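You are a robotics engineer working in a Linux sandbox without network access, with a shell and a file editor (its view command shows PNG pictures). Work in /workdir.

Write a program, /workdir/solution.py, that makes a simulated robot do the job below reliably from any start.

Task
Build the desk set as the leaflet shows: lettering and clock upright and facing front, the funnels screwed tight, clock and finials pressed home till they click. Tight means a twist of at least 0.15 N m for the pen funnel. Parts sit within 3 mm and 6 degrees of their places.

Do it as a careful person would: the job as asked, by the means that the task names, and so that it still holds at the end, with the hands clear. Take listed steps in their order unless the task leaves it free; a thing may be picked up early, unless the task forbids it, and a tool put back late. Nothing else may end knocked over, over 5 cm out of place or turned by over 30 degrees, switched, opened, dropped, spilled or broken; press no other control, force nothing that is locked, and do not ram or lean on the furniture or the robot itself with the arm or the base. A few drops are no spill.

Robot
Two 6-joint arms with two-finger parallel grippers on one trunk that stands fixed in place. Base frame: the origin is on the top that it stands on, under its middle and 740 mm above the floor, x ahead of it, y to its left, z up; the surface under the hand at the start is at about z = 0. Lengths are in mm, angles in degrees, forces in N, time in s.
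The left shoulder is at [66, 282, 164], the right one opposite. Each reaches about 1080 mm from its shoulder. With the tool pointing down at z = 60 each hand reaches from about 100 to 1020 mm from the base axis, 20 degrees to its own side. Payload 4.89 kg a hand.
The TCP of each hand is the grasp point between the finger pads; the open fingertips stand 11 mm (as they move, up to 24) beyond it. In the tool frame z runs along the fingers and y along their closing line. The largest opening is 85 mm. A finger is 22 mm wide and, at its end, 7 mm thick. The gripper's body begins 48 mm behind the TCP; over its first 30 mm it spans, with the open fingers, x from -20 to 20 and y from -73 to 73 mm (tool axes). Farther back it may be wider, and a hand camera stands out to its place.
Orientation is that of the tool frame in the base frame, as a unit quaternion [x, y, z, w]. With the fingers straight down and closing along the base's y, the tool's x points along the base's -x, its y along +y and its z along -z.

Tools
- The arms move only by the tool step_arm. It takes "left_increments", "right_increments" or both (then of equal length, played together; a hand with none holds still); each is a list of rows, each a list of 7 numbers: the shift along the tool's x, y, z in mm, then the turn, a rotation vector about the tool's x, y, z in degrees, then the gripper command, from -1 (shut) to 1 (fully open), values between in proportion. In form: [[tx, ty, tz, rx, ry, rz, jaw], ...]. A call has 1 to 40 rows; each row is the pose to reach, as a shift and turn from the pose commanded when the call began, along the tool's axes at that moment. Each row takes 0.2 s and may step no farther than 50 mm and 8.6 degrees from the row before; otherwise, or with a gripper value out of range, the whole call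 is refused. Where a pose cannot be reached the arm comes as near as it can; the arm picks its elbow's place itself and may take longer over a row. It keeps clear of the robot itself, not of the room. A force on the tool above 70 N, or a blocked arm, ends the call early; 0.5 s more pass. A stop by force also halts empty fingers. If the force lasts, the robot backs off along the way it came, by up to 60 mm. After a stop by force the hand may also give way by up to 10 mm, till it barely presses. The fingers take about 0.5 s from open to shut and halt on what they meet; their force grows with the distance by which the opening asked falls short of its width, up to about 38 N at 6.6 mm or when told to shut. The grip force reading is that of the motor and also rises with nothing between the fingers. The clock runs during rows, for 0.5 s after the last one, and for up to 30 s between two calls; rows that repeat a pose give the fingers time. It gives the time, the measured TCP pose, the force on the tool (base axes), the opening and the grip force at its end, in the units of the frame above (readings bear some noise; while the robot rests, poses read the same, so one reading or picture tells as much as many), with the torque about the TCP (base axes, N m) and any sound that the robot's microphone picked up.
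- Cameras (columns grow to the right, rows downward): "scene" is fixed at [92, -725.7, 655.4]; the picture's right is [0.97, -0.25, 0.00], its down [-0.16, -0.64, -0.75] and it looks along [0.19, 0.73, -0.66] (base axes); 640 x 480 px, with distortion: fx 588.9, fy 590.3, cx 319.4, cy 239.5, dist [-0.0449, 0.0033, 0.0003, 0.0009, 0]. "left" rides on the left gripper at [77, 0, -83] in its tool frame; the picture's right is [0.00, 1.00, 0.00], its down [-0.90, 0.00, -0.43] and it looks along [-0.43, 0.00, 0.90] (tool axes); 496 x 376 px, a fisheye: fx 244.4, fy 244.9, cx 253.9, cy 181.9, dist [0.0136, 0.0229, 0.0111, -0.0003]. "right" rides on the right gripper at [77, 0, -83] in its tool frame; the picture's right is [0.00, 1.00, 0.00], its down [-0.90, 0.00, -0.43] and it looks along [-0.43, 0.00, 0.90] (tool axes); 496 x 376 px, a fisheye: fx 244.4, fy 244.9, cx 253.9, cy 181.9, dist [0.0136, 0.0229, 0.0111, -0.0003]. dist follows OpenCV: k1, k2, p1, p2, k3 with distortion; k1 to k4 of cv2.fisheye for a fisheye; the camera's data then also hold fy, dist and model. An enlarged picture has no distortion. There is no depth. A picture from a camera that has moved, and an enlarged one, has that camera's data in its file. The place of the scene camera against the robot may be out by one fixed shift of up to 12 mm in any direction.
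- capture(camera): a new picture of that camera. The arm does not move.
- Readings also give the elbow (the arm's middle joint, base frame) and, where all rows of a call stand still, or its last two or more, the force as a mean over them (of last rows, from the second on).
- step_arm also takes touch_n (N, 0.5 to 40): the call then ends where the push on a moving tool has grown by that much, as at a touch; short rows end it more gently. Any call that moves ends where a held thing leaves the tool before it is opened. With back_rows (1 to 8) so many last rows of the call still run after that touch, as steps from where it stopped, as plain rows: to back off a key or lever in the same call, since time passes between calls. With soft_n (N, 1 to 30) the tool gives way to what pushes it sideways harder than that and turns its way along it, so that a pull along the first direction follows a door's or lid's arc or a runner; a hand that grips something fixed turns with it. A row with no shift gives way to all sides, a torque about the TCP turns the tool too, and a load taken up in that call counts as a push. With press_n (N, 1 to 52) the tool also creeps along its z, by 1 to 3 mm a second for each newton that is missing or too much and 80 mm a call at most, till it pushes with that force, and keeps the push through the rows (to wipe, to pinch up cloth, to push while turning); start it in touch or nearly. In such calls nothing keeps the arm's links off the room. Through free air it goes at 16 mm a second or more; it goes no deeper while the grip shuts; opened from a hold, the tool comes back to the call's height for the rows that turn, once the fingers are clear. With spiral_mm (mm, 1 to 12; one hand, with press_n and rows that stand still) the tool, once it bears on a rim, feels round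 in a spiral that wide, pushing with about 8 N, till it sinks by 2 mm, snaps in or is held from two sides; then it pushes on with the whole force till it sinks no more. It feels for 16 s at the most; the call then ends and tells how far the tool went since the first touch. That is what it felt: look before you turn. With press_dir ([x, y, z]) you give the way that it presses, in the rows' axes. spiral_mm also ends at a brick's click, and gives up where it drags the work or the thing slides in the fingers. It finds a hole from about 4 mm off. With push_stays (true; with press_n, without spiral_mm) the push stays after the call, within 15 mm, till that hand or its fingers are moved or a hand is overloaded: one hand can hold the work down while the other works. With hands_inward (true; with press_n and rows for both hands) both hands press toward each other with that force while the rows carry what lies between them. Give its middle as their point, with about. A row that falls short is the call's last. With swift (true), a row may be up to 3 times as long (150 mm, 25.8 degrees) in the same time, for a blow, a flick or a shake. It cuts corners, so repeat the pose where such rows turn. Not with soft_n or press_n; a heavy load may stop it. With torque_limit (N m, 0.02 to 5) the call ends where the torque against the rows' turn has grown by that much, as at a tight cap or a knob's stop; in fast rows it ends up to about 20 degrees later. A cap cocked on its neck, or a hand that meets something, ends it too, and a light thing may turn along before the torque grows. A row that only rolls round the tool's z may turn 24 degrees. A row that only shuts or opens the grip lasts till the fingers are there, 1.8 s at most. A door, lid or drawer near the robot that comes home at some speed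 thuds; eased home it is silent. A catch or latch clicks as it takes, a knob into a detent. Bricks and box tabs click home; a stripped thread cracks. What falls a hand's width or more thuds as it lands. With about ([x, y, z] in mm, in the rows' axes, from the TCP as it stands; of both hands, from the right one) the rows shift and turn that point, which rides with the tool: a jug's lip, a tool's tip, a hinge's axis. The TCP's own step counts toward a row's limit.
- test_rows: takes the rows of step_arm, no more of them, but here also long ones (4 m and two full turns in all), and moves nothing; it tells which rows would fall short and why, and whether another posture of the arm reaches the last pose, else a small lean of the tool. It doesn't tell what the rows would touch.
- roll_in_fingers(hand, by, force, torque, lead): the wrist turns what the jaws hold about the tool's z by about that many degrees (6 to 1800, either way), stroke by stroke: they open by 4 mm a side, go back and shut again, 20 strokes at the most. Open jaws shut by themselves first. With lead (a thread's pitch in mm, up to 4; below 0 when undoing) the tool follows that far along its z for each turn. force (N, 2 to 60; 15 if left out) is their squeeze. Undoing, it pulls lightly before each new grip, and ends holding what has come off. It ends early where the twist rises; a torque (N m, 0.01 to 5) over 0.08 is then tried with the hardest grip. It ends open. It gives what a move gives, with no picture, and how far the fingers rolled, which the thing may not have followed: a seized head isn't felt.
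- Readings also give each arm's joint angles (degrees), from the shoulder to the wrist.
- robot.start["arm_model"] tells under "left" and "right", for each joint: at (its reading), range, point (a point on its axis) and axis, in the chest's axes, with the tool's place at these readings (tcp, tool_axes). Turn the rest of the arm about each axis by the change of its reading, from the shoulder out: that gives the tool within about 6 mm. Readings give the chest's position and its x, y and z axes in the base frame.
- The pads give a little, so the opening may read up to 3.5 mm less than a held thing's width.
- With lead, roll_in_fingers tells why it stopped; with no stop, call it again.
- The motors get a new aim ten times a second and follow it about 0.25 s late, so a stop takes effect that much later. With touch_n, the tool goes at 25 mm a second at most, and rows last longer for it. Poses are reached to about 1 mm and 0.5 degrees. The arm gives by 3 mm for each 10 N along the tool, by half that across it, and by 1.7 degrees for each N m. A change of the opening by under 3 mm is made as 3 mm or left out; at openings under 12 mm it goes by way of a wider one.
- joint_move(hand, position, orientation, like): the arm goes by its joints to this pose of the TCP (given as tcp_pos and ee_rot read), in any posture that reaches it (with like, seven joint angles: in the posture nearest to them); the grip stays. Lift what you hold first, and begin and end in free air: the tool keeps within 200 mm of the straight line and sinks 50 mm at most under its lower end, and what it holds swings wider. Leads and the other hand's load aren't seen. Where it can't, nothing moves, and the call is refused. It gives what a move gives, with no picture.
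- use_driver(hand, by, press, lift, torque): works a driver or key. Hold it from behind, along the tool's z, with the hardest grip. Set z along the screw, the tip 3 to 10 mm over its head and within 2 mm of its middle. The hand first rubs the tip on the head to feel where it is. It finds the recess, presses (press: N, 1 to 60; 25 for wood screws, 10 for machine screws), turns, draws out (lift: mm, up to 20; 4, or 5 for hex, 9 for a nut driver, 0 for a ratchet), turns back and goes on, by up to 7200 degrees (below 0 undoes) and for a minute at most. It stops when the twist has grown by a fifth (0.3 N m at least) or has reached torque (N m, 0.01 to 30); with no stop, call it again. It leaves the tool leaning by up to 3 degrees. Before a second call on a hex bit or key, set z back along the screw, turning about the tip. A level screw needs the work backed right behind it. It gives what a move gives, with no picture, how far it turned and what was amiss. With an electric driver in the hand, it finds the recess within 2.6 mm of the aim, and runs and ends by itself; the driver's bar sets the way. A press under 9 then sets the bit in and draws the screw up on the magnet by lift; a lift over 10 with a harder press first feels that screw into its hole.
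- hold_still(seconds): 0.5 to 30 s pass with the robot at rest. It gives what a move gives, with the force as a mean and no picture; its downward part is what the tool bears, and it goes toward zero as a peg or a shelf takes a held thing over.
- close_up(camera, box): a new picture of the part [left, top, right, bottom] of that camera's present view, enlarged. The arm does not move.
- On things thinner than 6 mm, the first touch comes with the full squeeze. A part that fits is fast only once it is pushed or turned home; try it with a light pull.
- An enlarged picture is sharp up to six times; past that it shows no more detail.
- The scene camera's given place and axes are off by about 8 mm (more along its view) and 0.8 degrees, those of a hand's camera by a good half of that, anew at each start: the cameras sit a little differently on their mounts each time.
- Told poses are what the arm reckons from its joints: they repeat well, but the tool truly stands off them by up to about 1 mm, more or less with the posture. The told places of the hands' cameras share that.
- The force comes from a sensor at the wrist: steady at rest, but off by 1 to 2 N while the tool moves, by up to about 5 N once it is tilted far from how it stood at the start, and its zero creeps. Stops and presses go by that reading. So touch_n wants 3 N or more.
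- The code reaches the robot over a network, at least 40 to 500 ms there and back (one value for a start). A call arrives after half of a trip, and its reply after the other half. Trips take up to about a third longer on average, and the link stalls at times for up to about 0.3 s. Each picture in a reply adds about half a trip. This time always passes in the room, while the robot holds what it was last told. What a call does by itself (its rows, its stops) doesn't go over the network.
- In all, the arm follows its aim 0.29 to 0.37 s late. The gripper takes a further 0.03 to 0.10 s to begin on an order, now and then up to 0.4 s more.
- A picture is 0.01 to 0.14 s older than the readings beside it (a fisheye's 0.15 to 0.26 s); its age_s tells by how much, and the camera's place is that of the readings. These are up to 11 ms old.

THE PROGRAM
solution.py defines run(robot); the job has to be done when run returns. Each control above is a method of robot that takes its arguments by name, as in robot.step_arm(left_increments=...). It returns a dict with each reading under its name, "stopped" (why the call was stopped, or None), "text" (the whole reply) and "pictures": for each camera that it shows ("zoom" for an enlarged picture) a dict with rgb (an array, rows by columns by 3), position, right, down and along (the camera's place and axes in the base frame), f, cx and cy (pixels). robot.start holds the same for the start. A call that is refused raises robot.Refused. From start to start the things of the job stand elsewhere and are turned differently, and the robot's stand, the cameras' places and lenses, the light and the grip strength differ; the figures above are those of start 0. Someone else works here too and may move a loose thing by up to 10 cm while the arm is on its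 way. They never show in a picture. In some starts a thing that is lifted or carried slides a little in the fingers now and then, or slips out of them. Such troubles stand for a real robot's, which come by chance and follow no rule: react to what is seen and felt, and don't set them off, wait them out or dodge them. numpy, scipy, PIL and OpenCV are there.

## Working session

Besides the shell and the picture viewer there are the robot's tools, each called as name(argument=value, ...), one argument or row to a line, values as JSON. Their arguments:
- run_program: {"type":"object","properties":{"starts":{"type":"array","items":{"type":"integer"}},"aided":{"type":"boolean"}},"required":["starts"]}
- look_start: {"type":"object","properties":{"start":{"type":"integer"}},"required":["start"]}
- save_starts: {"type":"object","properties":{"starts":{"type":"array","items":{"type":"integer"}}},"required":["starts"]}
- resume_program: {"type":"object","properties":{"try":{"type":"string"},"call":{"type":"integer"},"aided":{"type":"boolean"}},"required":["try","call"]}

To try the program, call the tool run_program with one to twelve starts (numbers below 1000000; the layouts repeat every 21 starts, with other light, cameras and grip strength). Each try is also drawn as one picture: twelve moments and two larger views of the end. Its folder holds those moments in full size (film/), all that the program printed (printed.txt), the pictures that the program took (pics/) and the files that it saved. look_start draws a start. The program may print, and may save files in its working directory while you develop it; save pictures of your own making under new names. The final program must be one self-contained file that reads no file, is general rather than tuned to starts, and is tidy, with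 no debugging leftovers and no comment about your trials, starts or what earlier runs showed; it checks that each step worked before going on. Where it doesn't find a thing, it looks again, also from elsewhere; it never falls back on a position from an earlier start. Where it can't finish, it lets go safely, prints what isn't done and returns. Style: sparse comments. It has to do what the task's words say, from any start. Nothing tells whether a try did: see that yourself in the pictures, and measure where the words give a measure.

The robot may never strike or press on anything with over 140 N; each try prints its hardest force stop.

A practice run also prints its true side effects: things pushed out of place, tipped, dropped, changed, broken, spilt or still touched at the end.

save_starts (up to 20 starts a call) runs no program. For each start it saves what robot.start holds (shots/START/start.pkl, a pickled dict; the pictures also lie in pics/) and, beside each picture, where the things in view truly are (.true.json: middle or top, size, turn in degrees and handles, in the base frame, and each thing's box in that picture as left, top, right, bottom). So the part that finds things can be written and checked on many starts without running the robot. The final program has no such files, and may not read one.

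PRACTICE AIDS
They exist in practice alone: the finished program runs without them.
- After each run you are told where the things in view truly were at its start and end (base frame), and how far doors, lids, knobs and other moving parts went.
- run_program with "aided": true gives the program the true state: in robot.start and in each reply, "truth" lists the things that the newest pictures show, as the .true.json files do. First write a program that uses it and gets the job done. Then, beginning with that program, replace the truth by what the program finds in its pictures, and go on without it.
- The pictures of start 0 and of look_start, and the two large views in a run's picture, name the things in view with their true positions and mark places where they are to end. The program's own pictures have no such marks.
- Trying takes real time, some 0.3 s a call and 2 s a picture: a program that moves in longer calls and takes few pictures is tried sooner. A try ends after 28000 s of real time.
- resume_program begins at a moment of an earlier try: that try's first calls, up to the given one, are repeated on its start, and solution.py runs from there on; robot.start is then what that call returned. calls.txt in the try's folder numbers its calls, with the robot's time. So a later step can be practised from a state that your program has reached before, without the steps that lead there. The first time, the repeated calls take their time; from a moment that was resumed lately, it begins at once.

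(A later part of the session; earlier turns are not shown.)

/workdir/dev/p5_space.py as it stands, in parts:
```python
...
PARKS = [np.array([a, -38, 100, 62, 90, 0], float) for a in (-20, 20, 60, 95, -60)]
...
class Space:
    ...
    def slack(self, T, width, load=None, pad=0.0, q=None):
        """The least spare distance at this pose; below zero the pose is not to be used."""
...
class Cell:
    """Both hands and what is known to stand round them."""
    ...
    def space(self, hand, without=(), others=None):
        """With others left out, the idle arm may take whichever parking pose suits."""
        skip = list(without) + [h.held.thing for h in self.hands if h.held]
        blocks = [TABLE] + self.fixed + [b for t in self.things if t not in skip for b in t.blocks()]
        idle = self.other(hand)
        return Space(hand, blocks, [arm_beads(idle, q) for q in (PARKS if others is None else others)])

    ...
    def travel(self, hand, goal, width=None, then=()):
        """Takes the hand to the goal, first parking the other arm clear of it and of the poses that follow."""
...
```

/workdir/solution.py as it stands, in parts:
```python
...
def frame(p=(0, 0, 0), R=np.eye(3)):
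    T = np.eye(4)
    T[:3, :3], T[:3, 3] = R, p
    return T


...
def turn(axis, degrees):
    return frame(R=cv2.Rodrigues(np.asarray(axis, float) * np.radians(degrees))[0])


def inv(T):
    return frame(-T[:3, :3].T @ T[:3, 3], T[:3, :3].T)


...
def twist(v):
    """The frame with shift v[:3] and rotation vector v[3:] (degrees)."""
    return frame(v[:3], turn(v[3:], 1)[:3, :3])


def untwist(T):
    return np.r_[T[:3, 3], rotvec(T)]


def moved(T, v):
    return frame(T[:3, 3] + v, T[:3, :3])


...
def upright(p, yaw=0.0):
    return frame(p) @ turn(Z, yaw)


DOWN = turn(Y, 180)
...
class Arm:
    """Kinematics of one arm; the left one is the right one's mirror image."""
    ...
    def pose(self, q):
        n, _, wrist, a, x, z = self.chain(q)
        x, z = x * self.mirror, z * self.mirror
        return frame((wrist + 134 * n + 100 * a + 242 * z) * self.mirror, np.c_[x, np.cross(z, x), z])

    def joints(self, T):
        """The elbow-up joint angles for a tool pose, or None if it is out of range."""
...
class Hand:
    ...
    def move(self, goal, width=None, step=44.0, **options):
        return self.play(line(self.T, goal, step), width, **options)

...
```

```bash
cd /workdir && cat dev/p3_view.py dev/p5_space.py dev/xlib.py dev/x6.py dev/build.sh tab.py dev/mont.py dev/ov.py
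```

```text
# ---------------------------------------------------------------- pictures

class View:
    """An enlarged, undistorted picture with the pose of the tool that took it."""

    def __init__(self, picture, hand):
        self.rgb, self.f = picture['rgb'], picture['f']
        self.centre = np.array([picture['cx'], picture['cy']])
        axes = Rotation.from_matrix(np.c_[picture['right'], picture['down'], picture['along']]).as_matrix()
        told = frame(picture['position'], axes)
        hand.mounts.append(untwist(inv(hand.T @ LENS) @ told))
        self.tool = told @ inv(LENS @ twist(np.mean(hand.mounts[:40], axis=0)))
        self.lens, self.width, self.name = hand.lens, hand.width, hand.name
        self.masks = {}

    @property
    def camera(self):
        return self.tool @ self.lens

    def project(self, points, camera=None):
        c = apply(inv(self.camera if camera is None else camera), points)
        return self.centre + self.f * c[..., :2] / np.maximum(c[..., 2:], 1.0)

    def rays(self, uv):
        d = (np.asarray(uv, float) - self.centre) / self.f
        return unit(np.concatenate([d, np.ones(d.shape[:-1] + (1,))], -1) @ self.camera[:3, :3].T)

    def on_level(self, uv, z):
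        d, o = self.rays(uv), self.camera[:3, 3]
        return o + d * (z - o[2]) / np.minimum(d[..., 2:], -1e-3)


def snap(hand, points=None, box=None):
    """Takes a close-up that holds all the points, or the given box of the hand camera's picture."""
    optics = hand.optics
    rows, columns = optics['rgb'].shape[:2]
    if box is None:
        c = apply(inv(hand.T @ hand.lens), points)
        angle = np.arctan2(np.hypot(c[:, 0], c[:, 1]), c[:, 2])
        angle = angle * (1 + sum(k * angle ** (2 * i + 2) for i, k in enumerate(optics['dist'])))
        uv = [optics['cx'], optics['cy']] + optics['f'] * angle[:, None] * unit(c[:, :2])
        half = min(max(np.ptp(uv, axis=0).max() / 2, 36), rows / 2 - 1)
        middle = np.clip((uv.min(0) + uv.max(0)) / 2, half, [columns - 1 - half, rows - 1 - half])
        box = np.r_[middle - half, middle + half]
    picture = hand.robot.close_up(camera=hand.name, box=[int(v) for v in box])['pictures']['zoom']
    return View(picture, hand)


# ---------------------------------------------------------------- keeping clear

PARKS = [np.array([a, -38, 100, 62, 90, 0], float) for a in (-20, 20, 60, 95, -60)]
BODY_GAP, TRUNK_GAP, ARM_GAP = 24.0, 13.0, 26.0


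class Space:
    """Judges poses of one hand against the room, the trunk and both arms."""

    def __init__(self, hand, blocks, others):
        self.hand, self.room, self.trunk = hand, Blocks(blocks), Blocks(TRUNK)
        self.others, self.fingers = others, {}

    def slack(self, T, width, load=None, pad=0.0, q=None):
        """The least spare distance at this pose; below zero the pose is not to be used."""
        q = self.hand.arm.joints(T) if q is None else q
        if q is None:
            return -99.0
        if width not in self.fingers:
            self.fingers[width] = finger_beads(width)
        upper, fore, wrist = self.hand.arm.links(q)
        fingers, palm = carried(T, self.fingers[width]), carried(T, PALM)
        near = fingers if load is None else np.vstack([fingers, carried(T, load)])
        least = min(self.room.gaps(near).min() - 0.6 - pad,
                    self.room.gaps(np.vstack([palm, wrist, fore, upper[10:]])).min() - 7 - pad)
        if least < -15:
            return least
        gripper = np.vstack([palm, near[near[:, 3] > 5]])
        moving = np.vstack([gripper, wrist, fore, upper[6:]])
        return min(least, self.trunk.gaps(moving).min() - TRUNK_GAP,
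                   gap_between(np.vstack([gripper, wrist]), upper) - BODY_GAP,
                   gap_between(gripper, fore) - BODY_GAP,
                   max(gap_between(moving, other) for other in self.others) - ARM_GAP)

    def swing(self, qa, qb):
        """Tool poses along a straight line in joint space."""
        arm = self.hand.arm
        coarse = [arm.pose(qa + (qb - qa) * k / 8) for k in range(9)]
        n = 8 * max(len(line(A, B, 5.0, 0.9)) for A, B in zip(coarse, coarse[1:])) // 8 + 1
        return [arm.pose(qa + (qb - qa) * k / n) for k in range(1, n + 1)]

    def route(self, start, goal, width, load=None):
        """A clear way from start to goal as a list of poses, or None."""
        arm = self.hand.arm
        floor = min(0.0, self.slack(start, width, load, 12), self.slack(goal, width, load, 12)) - 1.0

        def clear(poses, bar):
            fine = [P for A, B in zip(poses, poses[1:]) for P in line(A, B, 22.0, 5.0)]
            return all(self.slack(P, width, load, 12) >= bar for P in fine[::-1])

        def attempt(height, vias):
            A, B = (moved(T, Z * max(0, height - T[2, 3])) for T in (start, goal))
            stops = [arm.joints(A), *vias, arm.joints(B)]
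            if any(q is None for q in stops):
                return None
            across = [A] + [P for qa, qb in zip(stops, stops[1:]) for P in self.swing(qa, qb)]
            far = np.linalg.norm(A[:3, 3] - B[:3, 3]) > 60 or np.linalg.norm(rotvec(inv(A) @ B)) > 20
            if clear([start, A], floor) and clear([B, goal], floor) and clear(across, max(floor, -6) if far else floor):
                rise = line(start, A) + [A] if A[2, 3] > start[2, 3] else []
                return rise + across[1:] + ([B] + line(B, goal) if B[2, 3] > goal[2, 3] else [])
            return None

        heights = [0] + [h for h in (130, 180, 240, 300, 370) if h > min(start[2, 3], goal[2, 3])]
        ends = [arm.joints(start), arm.joints(goal)]
        if ends[0] is None or ends[1] is None:
            return None
        draw = np.random.default_rng(0)
        tries = [(h, []) for h in heights]
        for k in range(120):
            middle = (ends[0] + ends[1]) / 2 + draw.normal(0, [22, 16, 18, 22, 12, 40])
            tries.append((draw.choice(heights), [np.clip(middle, JOINT_RANGE[:, 0] + 3, JOINT_RANGE[:, 1] - 3)]))
        return next((way for way in itertools.starmap(attempt, tries) if way), None)


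def arm_beads(hand, q):
    gripper = np.vstack([PALM, finger_beads(OPEN)[::6]])
    return np.vstack(hand.arm.links(q) + [carried(hand.arm.pose(q), gripper)])


class Cell:
    """Both hands and what is known to stand round them."""

    def __init__(self, robot):
        self.robot = robot
        self.hands = [Hand(robot, 'left'), Hand(robot, 'right')]
        self.things = []
        self.fixed = [block(np.eye(4), (-300, -900, 0), (430, 900, 160)), block(np.eye(4), (430, -900, 0), (900, 900, 270))]

    def other(self, hand):
        return self.hands[hand is self.hands[0]]

    def space(self, hand, without=(), others=None):
        """With others left out, the idle arm may take whichever parking pose suits."""
        skip = list(without) + [h.held.thing for h in self.hands if h.held]
        blocks = [TABLE] + self.fixed + [b for t in self.things if t not in skip for b in t.blocks()]
        idle = self.other(hand)
        return Space(hand, blocks, [arm_beads(idle, q) for q in (PARKS if others is None else others)])

    def drive(self, hand, goal, width=None):
        """Takes the hand to the goal while the other one stays; False if no way is found."""
        load = hand.held.beads() if hand.held else None
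        span = hand.held.width if hand.held else hand.asked if width is None else width
        way = self.space(hand, others=[self.other(hand).q]).route(hand.T, goal, span, load)
        if way is None:
            return False
        why = hand.play(way, width)
        if why:
            raise Trouble(f'the {hand.name} hand was stopped on its way: {why}')
        return True

    def travel(self, hand, goal, width=None, then=()):
        """Takes the hand to the goal, first parking the other arm clear of it and of the poses that follow."""
        idle = self.other(hand)
        poses = [hand.arm.joints(T) for T in (goal, *then)]
        if any(q is None for q in poses):
            raise Trouble('a pose is out of reach')
        mine = np.vstack([arm_beads(hand, q) for q in poses])

        def room(q):
            return min(gap_between(mine, arm_beads(idle, q)), 70)

        parked = idle.T[2, 3] > 400
        if parked and room(idle.q) > 50 and self.drive(hand, goal, width):
            return
        for again in (False, True):
            for q in sorted(PARKS, key=room, reverse=True):
                if room(q) > ARM_GAP - 5 and self.drive(idle, idle.arm.pose(q)) and self.drive(hand, goal, width):
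                    return
            if not again:
                any(self.drive(hand, hand.arm.pose(q)) for q in PARKS[:2])
        raise Trouble(f'no clear way for the {hand.name} hand')


import pickle
np.set_printoptions(precision=2,suppress=True,linewidth=200)
SAVED={}
def ball(p,r): return np.array(p)+r*np.vstack([np.eye(3),-np.eye(3)])
def keep(h,name,pts=None,box=None,**extra):
    v=snap(h,pts,box); SAVED[name]=dict(v.__dict__,**extra); return v
def jgo(h,T,w=None):
    q0=h.arm.joints(h.T); q1=h.arm.joints(T); assert q1 is not None
    n=int(np.abs(q1-q0).max()/2)+2; P=[h.arm.pose(q0+(q1-q0)*k/n) for k in range(n+1)]
    out=[];A=h.T
    for i,B in enumerate(P[1:],1):
        if len(line(A,B,42,7))>1: A=P[i-1]; out.append(A)
    out.append(T); s=h.play(out,w)
    if s: print(s)
TILES=[(20,15,220,215),(153,15,353,215),(285,15,485,215)]
def run(robot):
    c=Cell(robot); L,R=c.hands
    truth={}
    def tr(r):
        for t in r.get('truth',{}).get('things',[]) if isinstance(r.get('truth'),dict) else r.get('truth',[]): truth[t['name'],tuple(t['centre'])]=t
    tr(robot.start)
    for h in c.hands: h.move(moved(h.T,Z*max(0,340-h.T[2,3])))
    for h,s in ((L,1),(R,-1)):
        for i,(p,yaw,tilt) in enumerate([((440,s*260,340),0,0),((330,s*40,340),0,0),((190,s*150,340),0,10)]):
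            c.travel(h,upright(p,yaw)@turn(Y,tilt)@DOWN)
            for j,b in enumerate(TILES): keep(h,f's{h.name[0]}{i}{j}',box=b,arms=[x.q for x in c.hands])
    B=[t for t in truth.values() if t['name']=='marble base'][0]; B=upright(B['centre'],B['yaw']); B[2,3]=24
    for h in c.hands:
        sp=c.space(h); k=0
        q1=h.arm.joints(upright(B[:3,3]+[40,0,200])@DOWN)[0]*h.arm.mirror[1]
        for yaw,tilt,z,off in [(-130,0,200,0),(-45,0,200,60),(45,0,200,-60),(130,0,200,0),(0,20,200,0),(0,-15,200,0)]:
            Rm=turn(Z,q1+yaw)@turn(Y,tilt)@DOWN
            d=Rm[:3,:3]@unit(np.array([-.15,off/250,1])); cam=B[:3,3]-d*(z+83-24)/-d[2]
            T=frame(cam-Rm[:3,:3]@LENS[:3,3],Rm[:3,:3])
            if sp.slack(T,OPEN)<0: print('skip',h.name,yaw,tilt,sp.slack(T,OPEN)); continue
            c.travel(h,T); keep(h,f'c{h.name[0]}{k}',apply(B,[[-62,-45,0],[62,-45,0],[-62,48,0],[62,48,0]])); k+=1
            if k in (1,3): keep(h,f'w{h.name[0]}{k}',apply(B,[[-125,-62,0],[125,-62,0],[-125,62,0],[125,62,0]]))
    pickle.dump(SAVED,open('x.pkl','wb'))
#!/bin/bash
cd /workdir/dev; cat p[1-9]_*.py "$@" > ../solution.py; python3 -c "import ast;ast.parse(open('/workdir/solution.py').read())"
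import json,sys,glob
for s in range(int(sys.argv[1]),int(sys.argv[2])):
    th={}
    for c in ['scene','left','right']:
        for t in json.load(open(f'shots/{s}/pics/000_{c}.true.json'))['things']:
            th[(t['name'],tuple(t['centre']))]=t
    print('==',s)
    out={}
    for k in sorted(th):
        t=th[k]
        out.setdefault(t['name'],[]).append(f"{[int(v) for v in t['centre']]} y{int(t['yaw'])} t{t['tilt']}")
    print(' | '.join(f"{n.split()[-1]}: "+'; '.join(v) for n,v in out.items()))
import cv2,numpy as np,pickle,sys
def mont(ims,out,cols=3,names=None,size=None):
    ims=[np.array(i) for i in ims]
    if size: ims=[cv2.resize(i,(size,int(size*i.shape[0]/i.shape[1])),interpolation=cv2.INTER_AREA) for i in ims]
    H=max(i.shape[0] for i in ims); W=max(i.shape[1] for i in ims)
    rows=(len(ims)+cols-1)//cols; o=np.zeros((rows*H,cols*W,3),np.uint8)
    for k,i in enumerate(ims):
        i=np.ascontiguousarray(i)
        if names: cv2.putText(i,str(names[k]),(4,16),0,.55,(255,255,0),1,cv2.LINE_AA)
        o[k//cols*H:k//cols*H+i.shape[0],k%cols*W:k%cols*W+i.shape[1]]=i
    cv2.imwrite(out,o[:,:,::-1])
if __name__=='__main__':
    d=pickle.load(open(sys.argv[1],'rb')); n=sys.argv[3].split(',') if len(sys.argv)>3 else list(d)
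    mont([d[k]['rgb'] for k in n],sys.argv[2],names=n)
import sys; sys.path.insert(0,'/workdir/dev')
from p1_core import *
import pickle
from mont import mont
def proj(p,P):
    R=np.c_[p['right'],p['down'],p['along']]; c=(np.array(P,float)-p['position'])@R
    K=np.array([[p['f'],0,p['cx']],[0,p.get('fy',p['f']),p['cy']],[0,0,1.]])
    if p.get('model')=='fisheye': return cv2.fisheye.projectPoints(c[None],np.zeros(3),np.zeros(3),K,np.array(p['dist']))[0][0]
    return cv2.projectPoints(c,np.zeros(3),np.zeros(3),K,np.array(p.get('dist',np.zeros(5))))[0][:,0]
def drawbox(im,p,T,lo,hi,col=(255,0,0)):
    c=np.array(list(itertools.product(*zip(lo,hi))),float)
    for i in range(8):
        for j in range(i):
            if bin(i^j).count('1')==1:
                uv=proj(p,apply(T,np.linspace(c[i],c[j],12))); cv2.polylines(im,[np.int32(uv*8)],False,col,1,cv2.LINE_AA,3)
if __name__=='__main__':
    ims=[]
    for s in (11,16,7,13,6,10):
        p=pickle.load(open(f'/workdir/shots/{s}/start.pkl','rb'))['pictures']['scene']; im=p['rgb'].copy()
        drawbox(im,p,np.eye(4),(-45,-45,0),(45,45,60))
        drawbox(im,p,np.eye(4),(-110,-25,90),(65,25,110),(0,255,0))
        drawbox(im,p,shift(0,0,100)@turn(Y,-22),(-20,-20,0),(20,20,900),(255,255,0))
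        ims.append(im)
    mont(ims,'/workdir/pics/a.png')
```

View /workdir/start0/pics/000_scene.png

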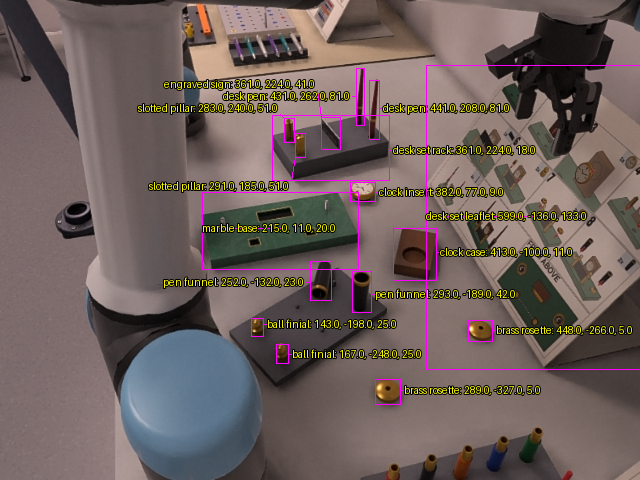

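```bash
cd /workdir && python3 tab.py 0 20; python3 - <<'E'
import pickle
d=pickle.load(open('runs/004_start3/x1.pkl','rb')); print(list(d)); 
d=pickle.load(open('runs/006_start3/x.pkl','rb')); print(list(d))
s=pickle.load(open('shots/3/start.pkl','rb')); print(s.keys())
E
cat shots/3/pics/000_left.true.json | head -60
```

```text
== 0
finial: [143, -198, 25] y-65 t0; [167, -248, 25] y-65 t0 | rosette: [289, -327, 5] y51 t0; [448, -266, 5] y-15 t0 | case: [413, -100, 11] y152 t0 | insert: [382, 77, 9] y121 t0 | pen: [431, 262, 81] y-81 t2; [441, 208, 81] y-81 t2 | leaflet: [599, -136, 133] y-90 t0 | rack: [361, 224, 18] y-81 t0 | sign: [361, 224, 41] y-81 t0 | base: [215, 11, 20] y1 t0 | funnel: [252, -132, 23] y67 t88; [293, -189, 42] y-65 t0 | pillar: [283, 240, 51] y-81 t0; [291, 185, 51] y-171 t0
== 1
finial: [209, -261, 19] y-100 t93; [222, -208, 25] y-83 t0 | rosette: [361, -372, 5] y-64 t0; [448, -300, 5] y87 t0 | case: [424, -19, 11] y-155 t0 | insert: [115, 2, 9] y-124 t0 | pen: [358, 179, 81] y-100 t2; [366, 233, 81] y-100 t2 | leaflet: [589, -64, 133] y-89 t0 | sign: [287, 220, 41] y-100 t0 | base: [275, -20, 20] y-90 t0 | barrel: [399, -469, 49] y-90 t0 | funnel: [358, -261, 23] y-3 t88; [361, -192, 42] y-83 t0 | pillar: [209, 205, 51] y170 t0; [218, 260, 51] y-100 t0
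== 2
finial: [250, -232, 20] y22 t93; [266, -305, 25] y-83 t0 | rosette: [185, -295, 5] y91 t0; [474, -328, 5] y110 t0 | case: [406, -58, 11] y-40 t0 | insert: [401, 88, 9] y-78 t0 | pen: [312, 60, 81] y-101 t2; [320, 114, 81] y-101 t2 | leaflet: [597, 18, 133] y-88 t0 | sign: [241, 102, 41] y-101 t0 | base: [195, -114, 20] y-172 t0 | funnel: [399, -233, 42] y-83 t0; [405, -289, 42] y-83 t0 | refill: [400, -572, 55] y-90 t1 | pillar: [162, 88, 51] y169 t0; [172, 143, 51] y-101 t0
== 3
finial: [244, -263, 25] y-90 t0; [259, -210, 19] y22 t95 | rosette: [265, -367, 5] y14 t0; [448, -121, 5] y38 t0 | case: [271, 67, 11] y5 t0 | insert: [386, 68, 9] y61 t0 | pen: [344, 183, 81] y-98 t2; [350, 237, 81] y-98 t2 | leaflet: [614, 36, 133] y-93 t0 | sign: [272, 222, 41] y-98 t0 | base: [135, -31, 20] y86 t0 | funnel: [384, -263, 42] y-90 t0; [384, -207, 42] y-90 t0 | pillar: [194, 204, 51] y172 t0; [202, 260, 51] y-98 t0 | board: [314, -235, 11] y-90 t0
== 4
finial: [237, -195, 25] y-88 t0; [239, -251, 25] y-88 t0 | rosette: [477, -343, 5] y139 t0 | case: [431, -72, 11] y176 t0 | insert: [447, 35, 9] y-77 t0 | pen: [371, 260, 81] y-80 t2; [382, 207, 81] y-80 t2 | leaflet: [596, -33, 133] y-90 t0 | sign: [301, 222, 41] y-80 t0 | base: [243, -14, 20] y-128 t0 | barrel: [359, -469, 49] y-90 t0; [399, -469, 49] y-90 t0 | funnel: [361, -234, 23] y49 t88; [377, -190, 42] y-88 t0 | pillar: [223, 237, 51] y-80 t0; [232, 181, 51] y-170 t0
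== 5
finial: [170, -328, 25] y-73 t0; [171, -383, 19] y-172 t93 | rosette: [-26, -202, 5] y178 t0; [81, -107, 5] y173 t0 | case: [362, -31, 11] y151 t0 | insert: [182, 301, 9] y-132 t0 | pen: [345, 190, 81] y-85 t2; [351, 136, 81] y-85 t2 | leaflet: [565, -18, 133] y-87 t0 | sign: [272, 158, 41] y-85 t0 | base: [215, -80, 20] y-91 t0 | barrel: [349, -519, 49] y-90 t0 | funnel: [304, -288, 42] y-73 t0; [320, -341, 42] y-73 t0 | pillar: [195, 180, 51] y-85 t0; [200, 124, 51] y-175 t0
== 6
finial: [282, -284, 25] y-86 t0; [294, -235, 20] y37 t93 | rosette: [155, -130, 5] y92 t0; [392, -376, 5] y126 t0 | case: [420, -10, 11] y101 t0 | insert: [139, -38, 9] y92 t0 | pen: [401, 274, 81] y-73 t2; [418, 223, 81] y-73 t2 | leaflet: [613, -106, 133] y-86 t0 | rack: [336, 227, 18] y-73 t0 | sign: [336, 227, 41] y-73 t0 | base: [275, -20, 20] y-90 t0 | funnel: [418, -219, 42] y-86 t0; [422, -275, 42] y-86 t0 | pillar: [257, 233, 51] y-73 t0; [273, 179, 51] y-163 t0
== 7
finial: [226, -363, 19] y-172 t93; [231, -291, 25] y-87 t0 | rosette: [115, -100, 5] y110 t0; [153, -367, 5] y-88 t0 | case: [385, -118, 11] y26 t0 | insert: [370, 26, 9] y120 t0 | pen: [255, 218, 81] y-68 t2; [277, 168, 81] y-68 t2 | sign: [195, 166, 41] y-68 t0 | base: [227, -90, 20] y-90 t0 | barrel: [349, -519, 49] y-90 t0 | funnel: [370, -282, 42] y-87 t0; [374, -338, 42] y-87 t0 | refill: [350, -572, 55] y-90 t1 | pillar: [115, 164, 51] y-68 t0; [136, 112, 51] y-158 t0
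== 8
finial: [286, -364, 19] y-155 t93; [286, -294, 25] y-78 t0 | rosette: [166, -310, 5] y95 t0; [381, -363, 14] y-98 t42 | case: [340, -104, 11] y19 t0 | insert: [438, 31, 9] y10 t0 | pen: [388, 242, 81] y-70 t2; [409, 191, 81] y-70 t2 | leaflet: [604, -127, 133] y-94 t0 | sign: [327, 191, 41] y-70 t0 | base: [193, -59, 20] y86 t0 | funnel: [423, -264, 42] y-78 t0; [435, -319, 42] y-78 t0 | refill: [399, -572, 55] y-90 t1 | pillar: [247, 192, 51] y-70 t0; [266, 139, 51] y-160 t0
== 9
finial: [197, -219, 25] y-103 t0; [210, -164, 25] y-103 t0 | rosette: [128, -51, 5] y174 t0; [406, -114, 5] y-29 t0 | case: [154, 40, 11] y15 t0 | insert: [420, -29, 9] y105 t0 | pen: [340, 287, 81] y-76 t2; [355, 235, 81] y-76 t2 | leaflet: [595, 43, 133] y-83 t0 | sign: [274, 243, 41] y-76 t0 | base: [293, 10, 20] y-86 t0 | barrel: [399, -419, 49] y-90 t0 | funnel: [318, -260, 23] y-59 t88; [346, -196, 42] y-103 t0 | pillar: [194, 252, 51] y-76 t0; [208, 198, 51] y-166 t0
== 10
finial: [206, -312, 20] y145 t93; [239, -375, 25] y-77 t0 | rosette: [328, -125, 5] y-180 t0; [478, -356, 5] y166 t0 | case: [411, -191, 11] y80 t0 | insert: [370, 16, 9] y96 t0 | pen: [403, 231, 81] y-74 t2; [419, 180, 81] y-74 t2 | leaflet: [616, -30, 133] y-87 t0 | sign: [338, 186, 41] y-74 t0 | base: [217, -58, 20] y-98 t0 | barrel: [399, -519, 49] y-90 t0 | funnel: [362, -288, 42] y-77 t0; [375, -342, 42] y-77 t0 | pillar: [258, 193, 51] y-74 t0; [273, 139, 51] y-164 t0
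== 11
finial: [293, -315, 25] y-91 t0; [294, -259, 25] y-91 t0 | rosette: [350, -393, 5] y143 t0; [413, -82, 5] y108 t0 | case: [315, -101, 11] y-27 t0 | insert: [398, 17, 9] y108 t0 | pen: [325, 135, 81] y-92 t2; [325, 189, 81] y-92 t2 | leaflet: [561, 55, 133] y-91 t0 | sign: [249, 166, 41] y-92 t0 | base: [179, -93, 20] y-92 t0 | funnel: [433, -318, 42] y-91 t0; [447, -248, 23] y-80 t88 | refill: [400, -572, 55] y-90 t1 | pillar: [173, 140, 51] y178 t0; [175, 196, 51] y-92 t0
== 12
finial: [185, -296, 19] y-23 t93; [194, -257, 25] y-90 t0 | rosette: [132, -289, 5] y156 t0; [257, -237, 17] y10 t0 | case: [87, -158, 11] y-85 t0 | insert: [370, -395, 9] y66 t0 | pen: [237, 132, 81] y-107 t2; [251, 184, 81] y-107 t2 | leaflet: [531, 44, 133] y-82 t0 | rack: [172, 182, 18] y-107 t0 | sign: [172, 182, 41] y-107 t0 | base: [290, -62, 20] y95 t0 | funnel: [334, -313, 42] y-90 t0; [335, -236, 23] y-51 t88 | pillar: [92, 177, 51] y163 t0; [108, 231, 51] y-107 t0
== 13
finial: [234, -205, 25] y-90 t0; [247, -241, 19] y-111 t93 | rosette: [255, -340, 5] y123 t0; [358, -353, 5] y-122 t0 | case: [403, 30, 11] y-21 t0 | pen: [399, 255, 81] y-82 t2; [408, 202, 81] y-82 t2 | leaflet: [625, -49, 133] y-89 t0 | rack: [328, 219, 18] y-82 t0 | sign: [328, 219, 41] y-82 t0 | base: [260, -30, 20] y-83 t0 | barrel: [399, -469, 49] y-90 t0 | funnel: [390, -256, 23] y155 t88; [418, -213, 19] y-46 t71 | pillar: [250, 236, 51] y-82 t0; [258, 180, 51] y-172 t0
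== 14
finial: [283, -350, 25] y-83 t0; [297, -387, 19] y-110 t93 | rosette: [156, -301, 5] y77 t0; [331, -313, 14] y-39 t44 | case: [320, -221, 11] y68 t0 | insert: [358, -76, 9] y-35 t0 | pen: [321, 144, 81] y-79 t2; [333, 91, 81] y-79 t2 | sign: [253, 104, 41] y-79 t0 | base: [158, -128, 20] y-81 t0 | barrel: [359, -569, 49] y-90 t0; [399, -569, 49] y-90 t0 | funnel: [419, -349, 23] y-113 t88; [428, -389, 42] y-83 t0 | pillar: [173, 117, 51] y-79 t0; [184, 62, 51] y-169 t0
== 15
finial: [200, -207, 25] y-90 t0; [200, -151, 25] y-90 t0 | rosette: [51, -158, 5] y80 t0; [356, -277, 5] y33 t0 | case: [348, 9, 11] y-91 t0 | insert: [256, 357, 9] y22 t0 | pen: [340, 209, 81] y-90 t2; [344, 262, 81] y-97 t7 | sign: [263, 237, 41] y-90 t0 | base: [160, 33, 20] y112 t0 | barrel: [349, -419, 49] y-90 t0 | funnel: [340, -152, 42] y-90 t0; [359, -191, 23] y148 t88 | refill: [349, -472, 55] y-90 t1 | pillar: [188, 210, 51] y180 t0; [188, 266, 51] y-90 t0
== 16
finial: [277, 13, 25] y-94 t0; [287, -44, 19] y147 t93 | rosette: [190, -40, 5] y45 t0; [380, 136, 5] y100 t0 | case: [179, -167, 11] y44 t0 | insert: [531, 470, 9] y164 t0 | pen: [367, 485, 81] y-52 t2; [402, 444, 81] y-52 t2 | leaflet: [615, 61, 133] y-91 t0 | sign: [324, 418, 41] y-52 t0 | base: [147, 172, 20] y-155 t0 | funnel: [417, 3, 42] y-94 t0; [424, -60, 23] y121 t88 | pillar: [247, 394, 51] y-52 t0; [282, 350, 51] y-142 t0 | board: [345, -20, 11] y-94 t0
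== 17
finial: [286, -315, 20] y40 t93; [292, -388, 19] y-99 t93 | rosette: [149, -41, 5] y-52 t0; [405, -99, 5] y163 t0 | case: [413, -207, 11] y-178 t0 | insert: [123, 38, 9] y114 t0 | pen: [390, 83, 81] y-105 t2; [402, 136, 81] y-105 t2 | sign: [323, 130, 41] y-105 t0 | base: [275, -120, 20] y-90 t0 | barrel: [359, -569, 49] y-90 t0; [399, -569, 49] y-90 t0 | funnel: [438, -307, 42] y-86 t0; [442, -363, 42] y-86 t0 | pillar: [244, 122, 51] y165 t0; [258, 176, 51] y-105 t0
== 18
finial: [244, -363, 25] y-90 t0; [244, -307, 25] y-90 t0 | rosette: [135, -290, 5] y-134 t0; [377, -470, 5] y142 t0 | case: [404, -63, 11] y-164 t0 | insert: [250, -38, 9] y32 t0 | pen: [421, 53, 81] y-103 t2; [431, 106, 81] y-103 t2 | leaflet: [594, -50, 133] y-93 t0 | rack: [352, 97, 18] y-103 t0 | sign: [352, 97, 41] y-103 t0 | base: [183, -174, 20] y9 t0 | funnel: [384, -363, 42] y-90 t0; [384, -307, 42] y-90 t0 | pillar: [273, 87, 51] y167 t0; [285, 141, 51] y-103 t0
== 19
finial: [199, -315, 19] y58 t93; [203, -271, 25] y-88 t0 | rosette: [410, -367, 5] y9 t0; [412, -445, 5] y137 t0 | case: [404, -175, 11] y-179 t0 | insert: [414, -60, 9] y114 t0 | pen: [284, 24, 81] y-128 t2; [316, 68, 81] y-128 t2 | leaflet: [577, -147, 133] y-92 t0 | sign: [241, 94, 41] y-128 t0 | base: [190, -119, 20] y9 t0 | barrel: [399, -569, 49] y-90 t0 | funnel: [343, -266, 42] y-88 t0; [345, -322, 42] y-88 t0 | pillar: [164, 118, 51] y142 t0; [199, 162, 51] y-128 t0
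['pil1a', 'pil2a', 'signa', 'pil1b', 'pil2b', 'signb', 'pil1c', 'pil2c', 'signc', 'pens', 'case', 'clock', 'clock2', 'base', 'base2', 'base3', 'base4', 'board', 'finl', 'fin', 'fun', 'ros', 'fun2']
['g85a', 'g85b', 'g20a', 'g20b', 'clockown', 'clocka', 'clockb', 'penown', 'pena', 'penb', 'pillarown', 'pillara', 'pillarb', 'signown', 'signa', 'signb', 'rosetteown', 'rosettea', 'rosetteb']
dict_keys(['stopped', 'text', 't', 'left_tcp_pos', 'left_ee_rot', 'left_force', 'left_wrist_torque', 'left_gripper_width', 'left_grasp_force', 'left_joint angles', 'left_elbow', 'right_tcp_pos', 'right_ee_rot', 'right_force', 'right_wrist_torque', 'right_gripper_width', 'right_grasp_force', 'right_joint angles', 'right_elbow', 'chest position', 'chest axes', 'pictures', 'arm_model'])
{"time_s": 0.0, "things": [{"name": "marble base", "centre": [135.0, -31.0, 20.0], "size": [240.0, 116.0, 39.0], "yaw": 86.0, "tilt": 0, "foot_top_z": [0.0, 39.0]}, {"name": "brass rosette", "centre": [448.0, -121.0, 5.0], "size": [32.0, 32.0, 9.0], "yaw": 38.0, "tilt": 0, "foot_top_z": [0.0, 9.0], "box": [17, 48, 38, 74]}, {"name": "desk pen", "centre": [350.0, 237.0, 81.0], "size": [11.0, 11.0, 150.0], "yaw": -98.0, "tilt": 2, "foot_top_z": [6.0, 156.0], "box": [193, -117, 237, -46]}, {"name": "slotted pillar", "centre": [202.0, 260.0, 51.0], "size": [14.0, 14.0, 58.0], "yaw": -98.0, "tilt": 0, "foot_top_z": [22.0, 80.0]}, {"name": "brass rosette", "centre": [265.0, -367.0, 5.0], "size": [32.0, 32.0, 9.0], "yaw": 14.0, "tilt": 0, "foot_top_z": [0.0, 9.0]}, {"name": "desk pen", "centre": [344.0, 183.0, 81.0], "size": [11.0, 11.0, 150.0], "yaw": -98.0, "tilt": 2, "foot_top_z": [6.0, 156.0], "box": [122, -115, 200, -39]}, {"name": "slotted pillar", "centre": [194.0, 204.0, 51.0], "size": [14.0, 14.0, 58.0], "yaw":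 172.0, "tilt": 0, "foot_top_z": [22.0, 80.0]}, {"name": "engraved sign", "centre": [272.0, 222.0, 41.0], "size": [85.0, 2.0, 34.0], "yaw": -98.0, "tilt": 0, "foot_top_z": [24.0, 58.0], "box": [173, -118, 248, -96]}, {"name": "clock case", "centre": [271.0, 67.0, 11.0], "size": [56.0, 88.0, 22.0], "yaw": 5.0, "tilt": 0, "foot_top_z": [0.0, 22.0], "box": [57, -109, 157, -37]}, {"name": "pen funnel", "centre": [384.0, -207.0, 42.0], "size": [24.0, 24.0, 60.0], "yaw": -90.0, "tilt": 0, "foot_top_z": [12.0, 72.0], "box": [-28, 21, -4, 49]}, {"name": "ball finial", "centre": [259.0, -210.0, 19.0], "size": [16.0, 16.0, 25.0], "yaw": 22.0, "tilt": 95, "foot_top_z": [7.0, 32.0]}, {"name": "pen funnel", "centre": [384.0, -263.0, 42.0], "size": [24.0, 24.0, 60.0], "yaw": -90.0, "tilt": 0, "foot_top_z": [12.0, 72.0], "box": [-28, 41, -24, 49]}, {"name": "ball finial", "centre": [244.0, -263.0, 25.0], "size": [16.0, 16.0, 25.0], "yaw": -90.0, "tilt": 0, "foot_top_z": [12.0, 37.0]}, {"name": "clock insert", "centre": [386.0, 68.0, 9.0], "size": [45.0, 45.0, 17.0], "yaw": 61.0, "tilt": 0, "foot_top_z": [0.0, 17.0], "box": [90, -24, 131, 18]}, {"name": "desk set leaflet", "centre": [614.0, 36.0, 133.0], "size": [420.0, 193.0, 265.0], "yaw": -93.0, "tilt": 0, "foot_top_z": [0.0, 265.0], "box": [-41, 68, 240, 342]}, {"name": "trim board", "centre": [314.0, -235.0, 11.0], "size": [110.0, 200.0, 22.0], "yaw": -90.0, "tilt": 0, "foot_top_z": [0.0, 22.0], "box": [-32, -44, 36, 64]}]}
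```

```bash
cd /workdir && python3 dev/mont.py runs/004_start3/x1.pkl pics/a.png pil1a,pil2b,signa,pens,case,clock,clock2,base,base2 && python3 dev/mont.py runs/004_start3/x1.pkl pics/b.png base3,base4,board,finl,fin,fun,ros,fun2,signb
```

```text
(no output)
```

View /workdir/pics/a.png

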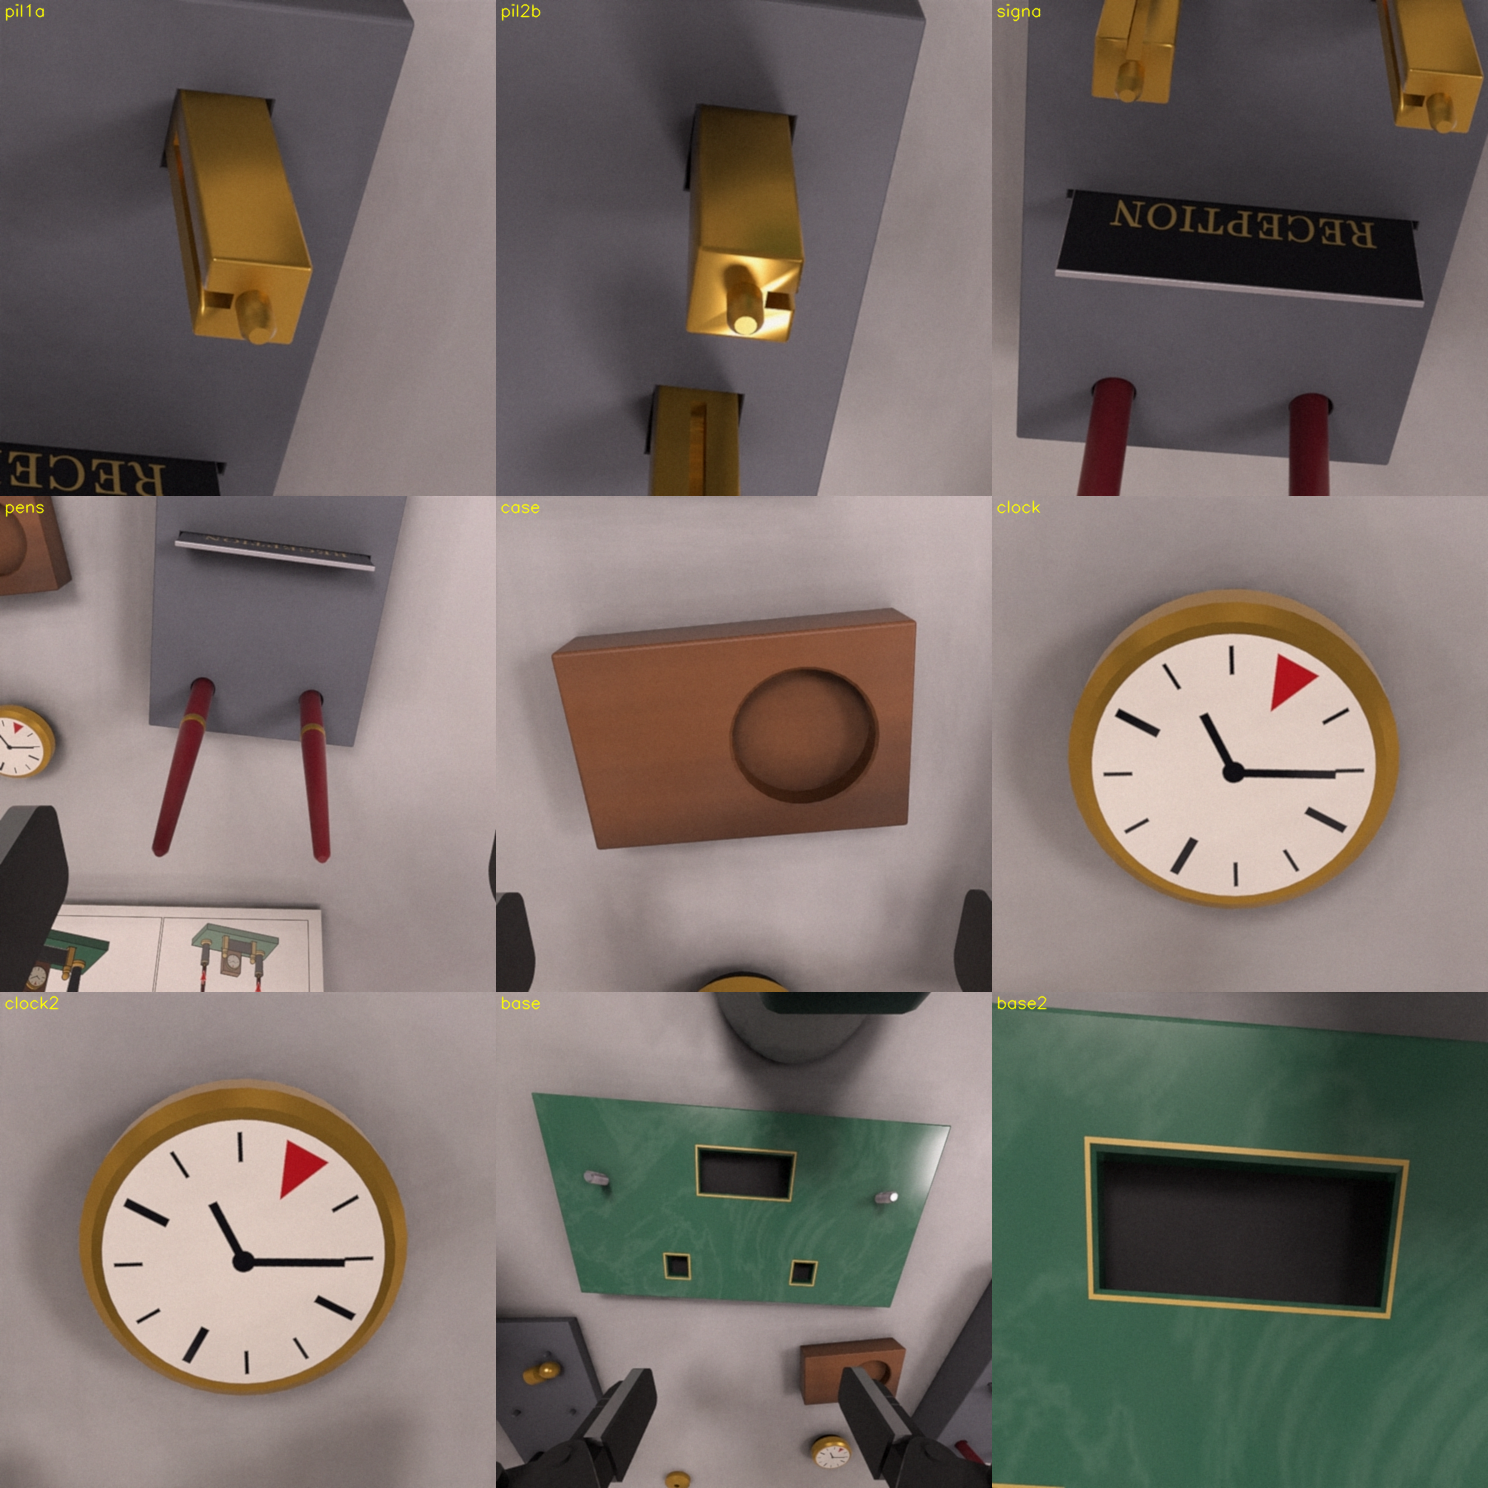

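View /workdir/pics/b.png

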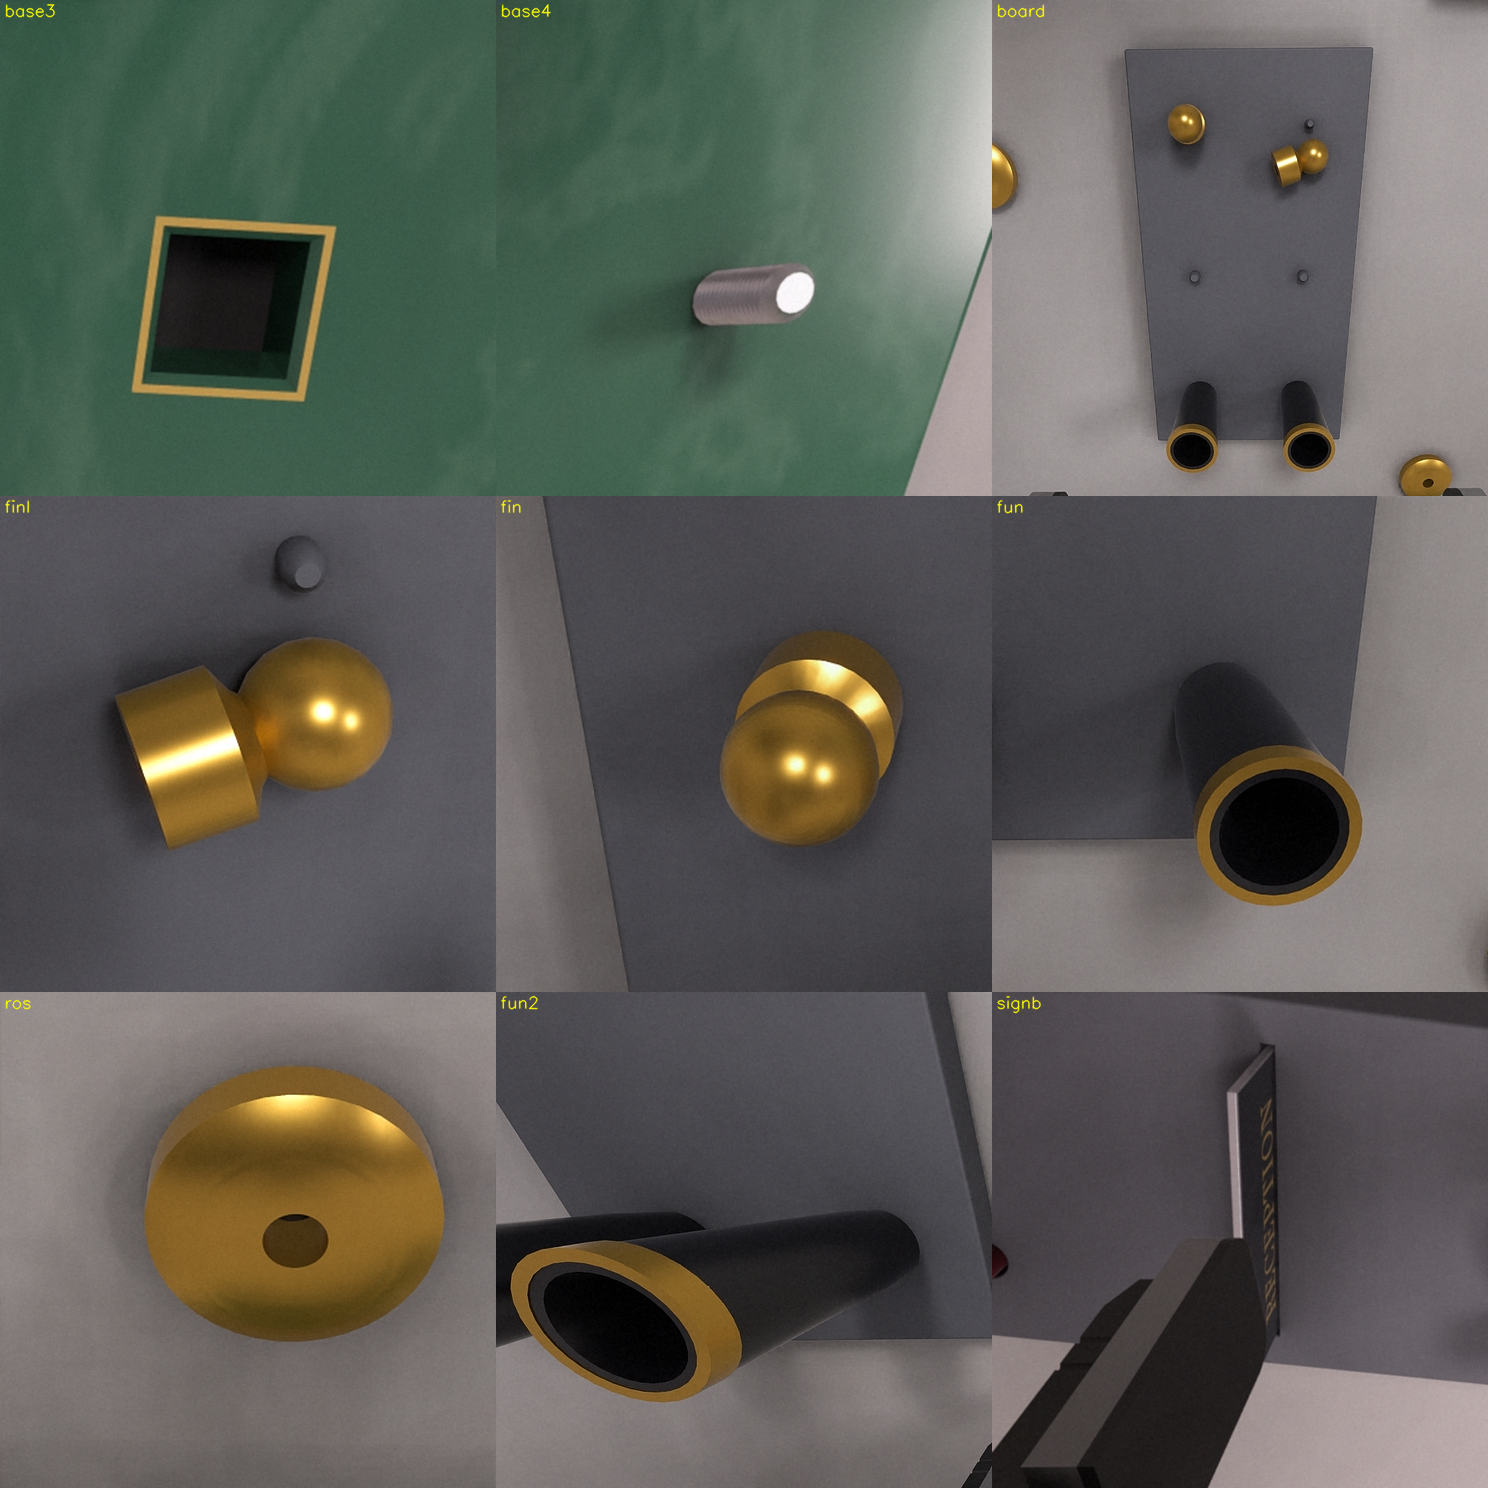

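```bash
cd /workdir && cat > dev/fake.py <<'E'
import pickle,numpy as np
from scipy.spatial.transform import Rotation
class Fake:
    """kinematic stand-in for offline planning tests"""
    class Refused(Exception): pass
    def __init__(s,n,S):
        s.start=pickle.load(open(f'/workdir/shots/{n}/start.pkl','rb')); s.S=S; s.r=dict(s.start); s.calls=0; s.rows=0
        s.arms={k:S.Arm(s.start['arm_model'][k]['point'][0]) for k in('left','right')}
    def step_arm(s,**kw):
        S=s.S; r=dict(s.r); s.calls+=1
        for k in('left','right'):
            rows=kw.get(k+'_increments')
            if not rows: continue
            assert len(rows)<=40; s.rows+=len(rows)
            T=S.frame(r[k+'_tcp_pos'],Rotation.from_quat(r[k+'_ee_rot']).as_matrix()); A=T
            for row in rows:
                B=T@S.twist(np.array(row[:6])); v=S.untwist(S.inv(A)@B)
                assert np.linalg.norm(v[:3])<=50 and np.linalg.norm(v[3:])<=8.6,v
                A=B; q=s.arms[k].joints(B); assert q is not None
            r[k+'_tcp_pos']=list(B[:3,3]); r[k+'_ee_rot']=list(Rotation.from_matrix(B[:3,:3]).as_quat())
            r[k+'_joint angles']=list(np.insert(q,2,0)); r[k+'_gripper_width']=42.5*(row[6]+1)
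        s.r=r; return r
E
sed -i 's/upper\[10:\]/upper[15:]/' dev/p5_space.py
dev/build.sh && cat > /tmp/t.py <<'E'
import sys,time; sys.path[:0]=['/workdir','/workdir/dev']
import solution as S; from solution import *; from fake import Fake
np.set_printoptions(precision=1,suppress=True)
for n in range(0,20,3):
    r=Fake(n,S); c=Cell(r); L,R=c.hands; t=time.time()
    if n==0:
        for q in PARKS: print(L.arm.pose(q)[:3,3],L.arm.joints(L.arm.pose(q)),c.space(L).slack(L.arm.pose(q),85))
    for h in c.hands: h.move(moved(h.T,Z*max(0,340-h.T[2,3])))
    for h,s in ((L,1),(R,-1)):
        for i,(p,yaw,tilt) in enumerate([((440,s*260,340),0,0),((330,s*40,340),0,0),((190,s*150,340),0,10)]):
            T=upright(p,yaw)@turn(Y,tilt)@DOWN
            try: c.travel(h,T)
            except Trouble as e: print(n,h.name,i,e,c.space(h).slack(T,85))
    print(n,r.calls,r.rows,time.time()-t)
E
python3 /tmp/t.py
```

```text
[279.2 357.2 440.9] [-20. -38. 100.  62.  90.   0.] 74.99193530898054
[187.5 231.  440.9] [ 20. -38. 100.  62.  90.  -0.] 74.99193530898052
[ 36.2 193.3 440.9] [ 60. -38. 100.  62.  90.   0.] 74.9919353089806
[-89.6 247.9 440.9] [ 95. -38. 100.  62.  90.   0.] 74.9919353089806
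[268.3 512.7 440.9] [-60. -38. 100.  62.  90.  -0.] 74.90089202779876
0 10 67 0.42825746536254883
3 10 66 0.3426027297973633
6 10 68 0.34309816360473633
9 10 68 0.3481581211090088
12 10 64 0.3408386707305908
15 10 66 0.35051631927490234
18 10 74 0.3777639865875244
```

```bash
cd /workdir && dev/build.sh xlib.py x6.py
```

```text
(no output)
```

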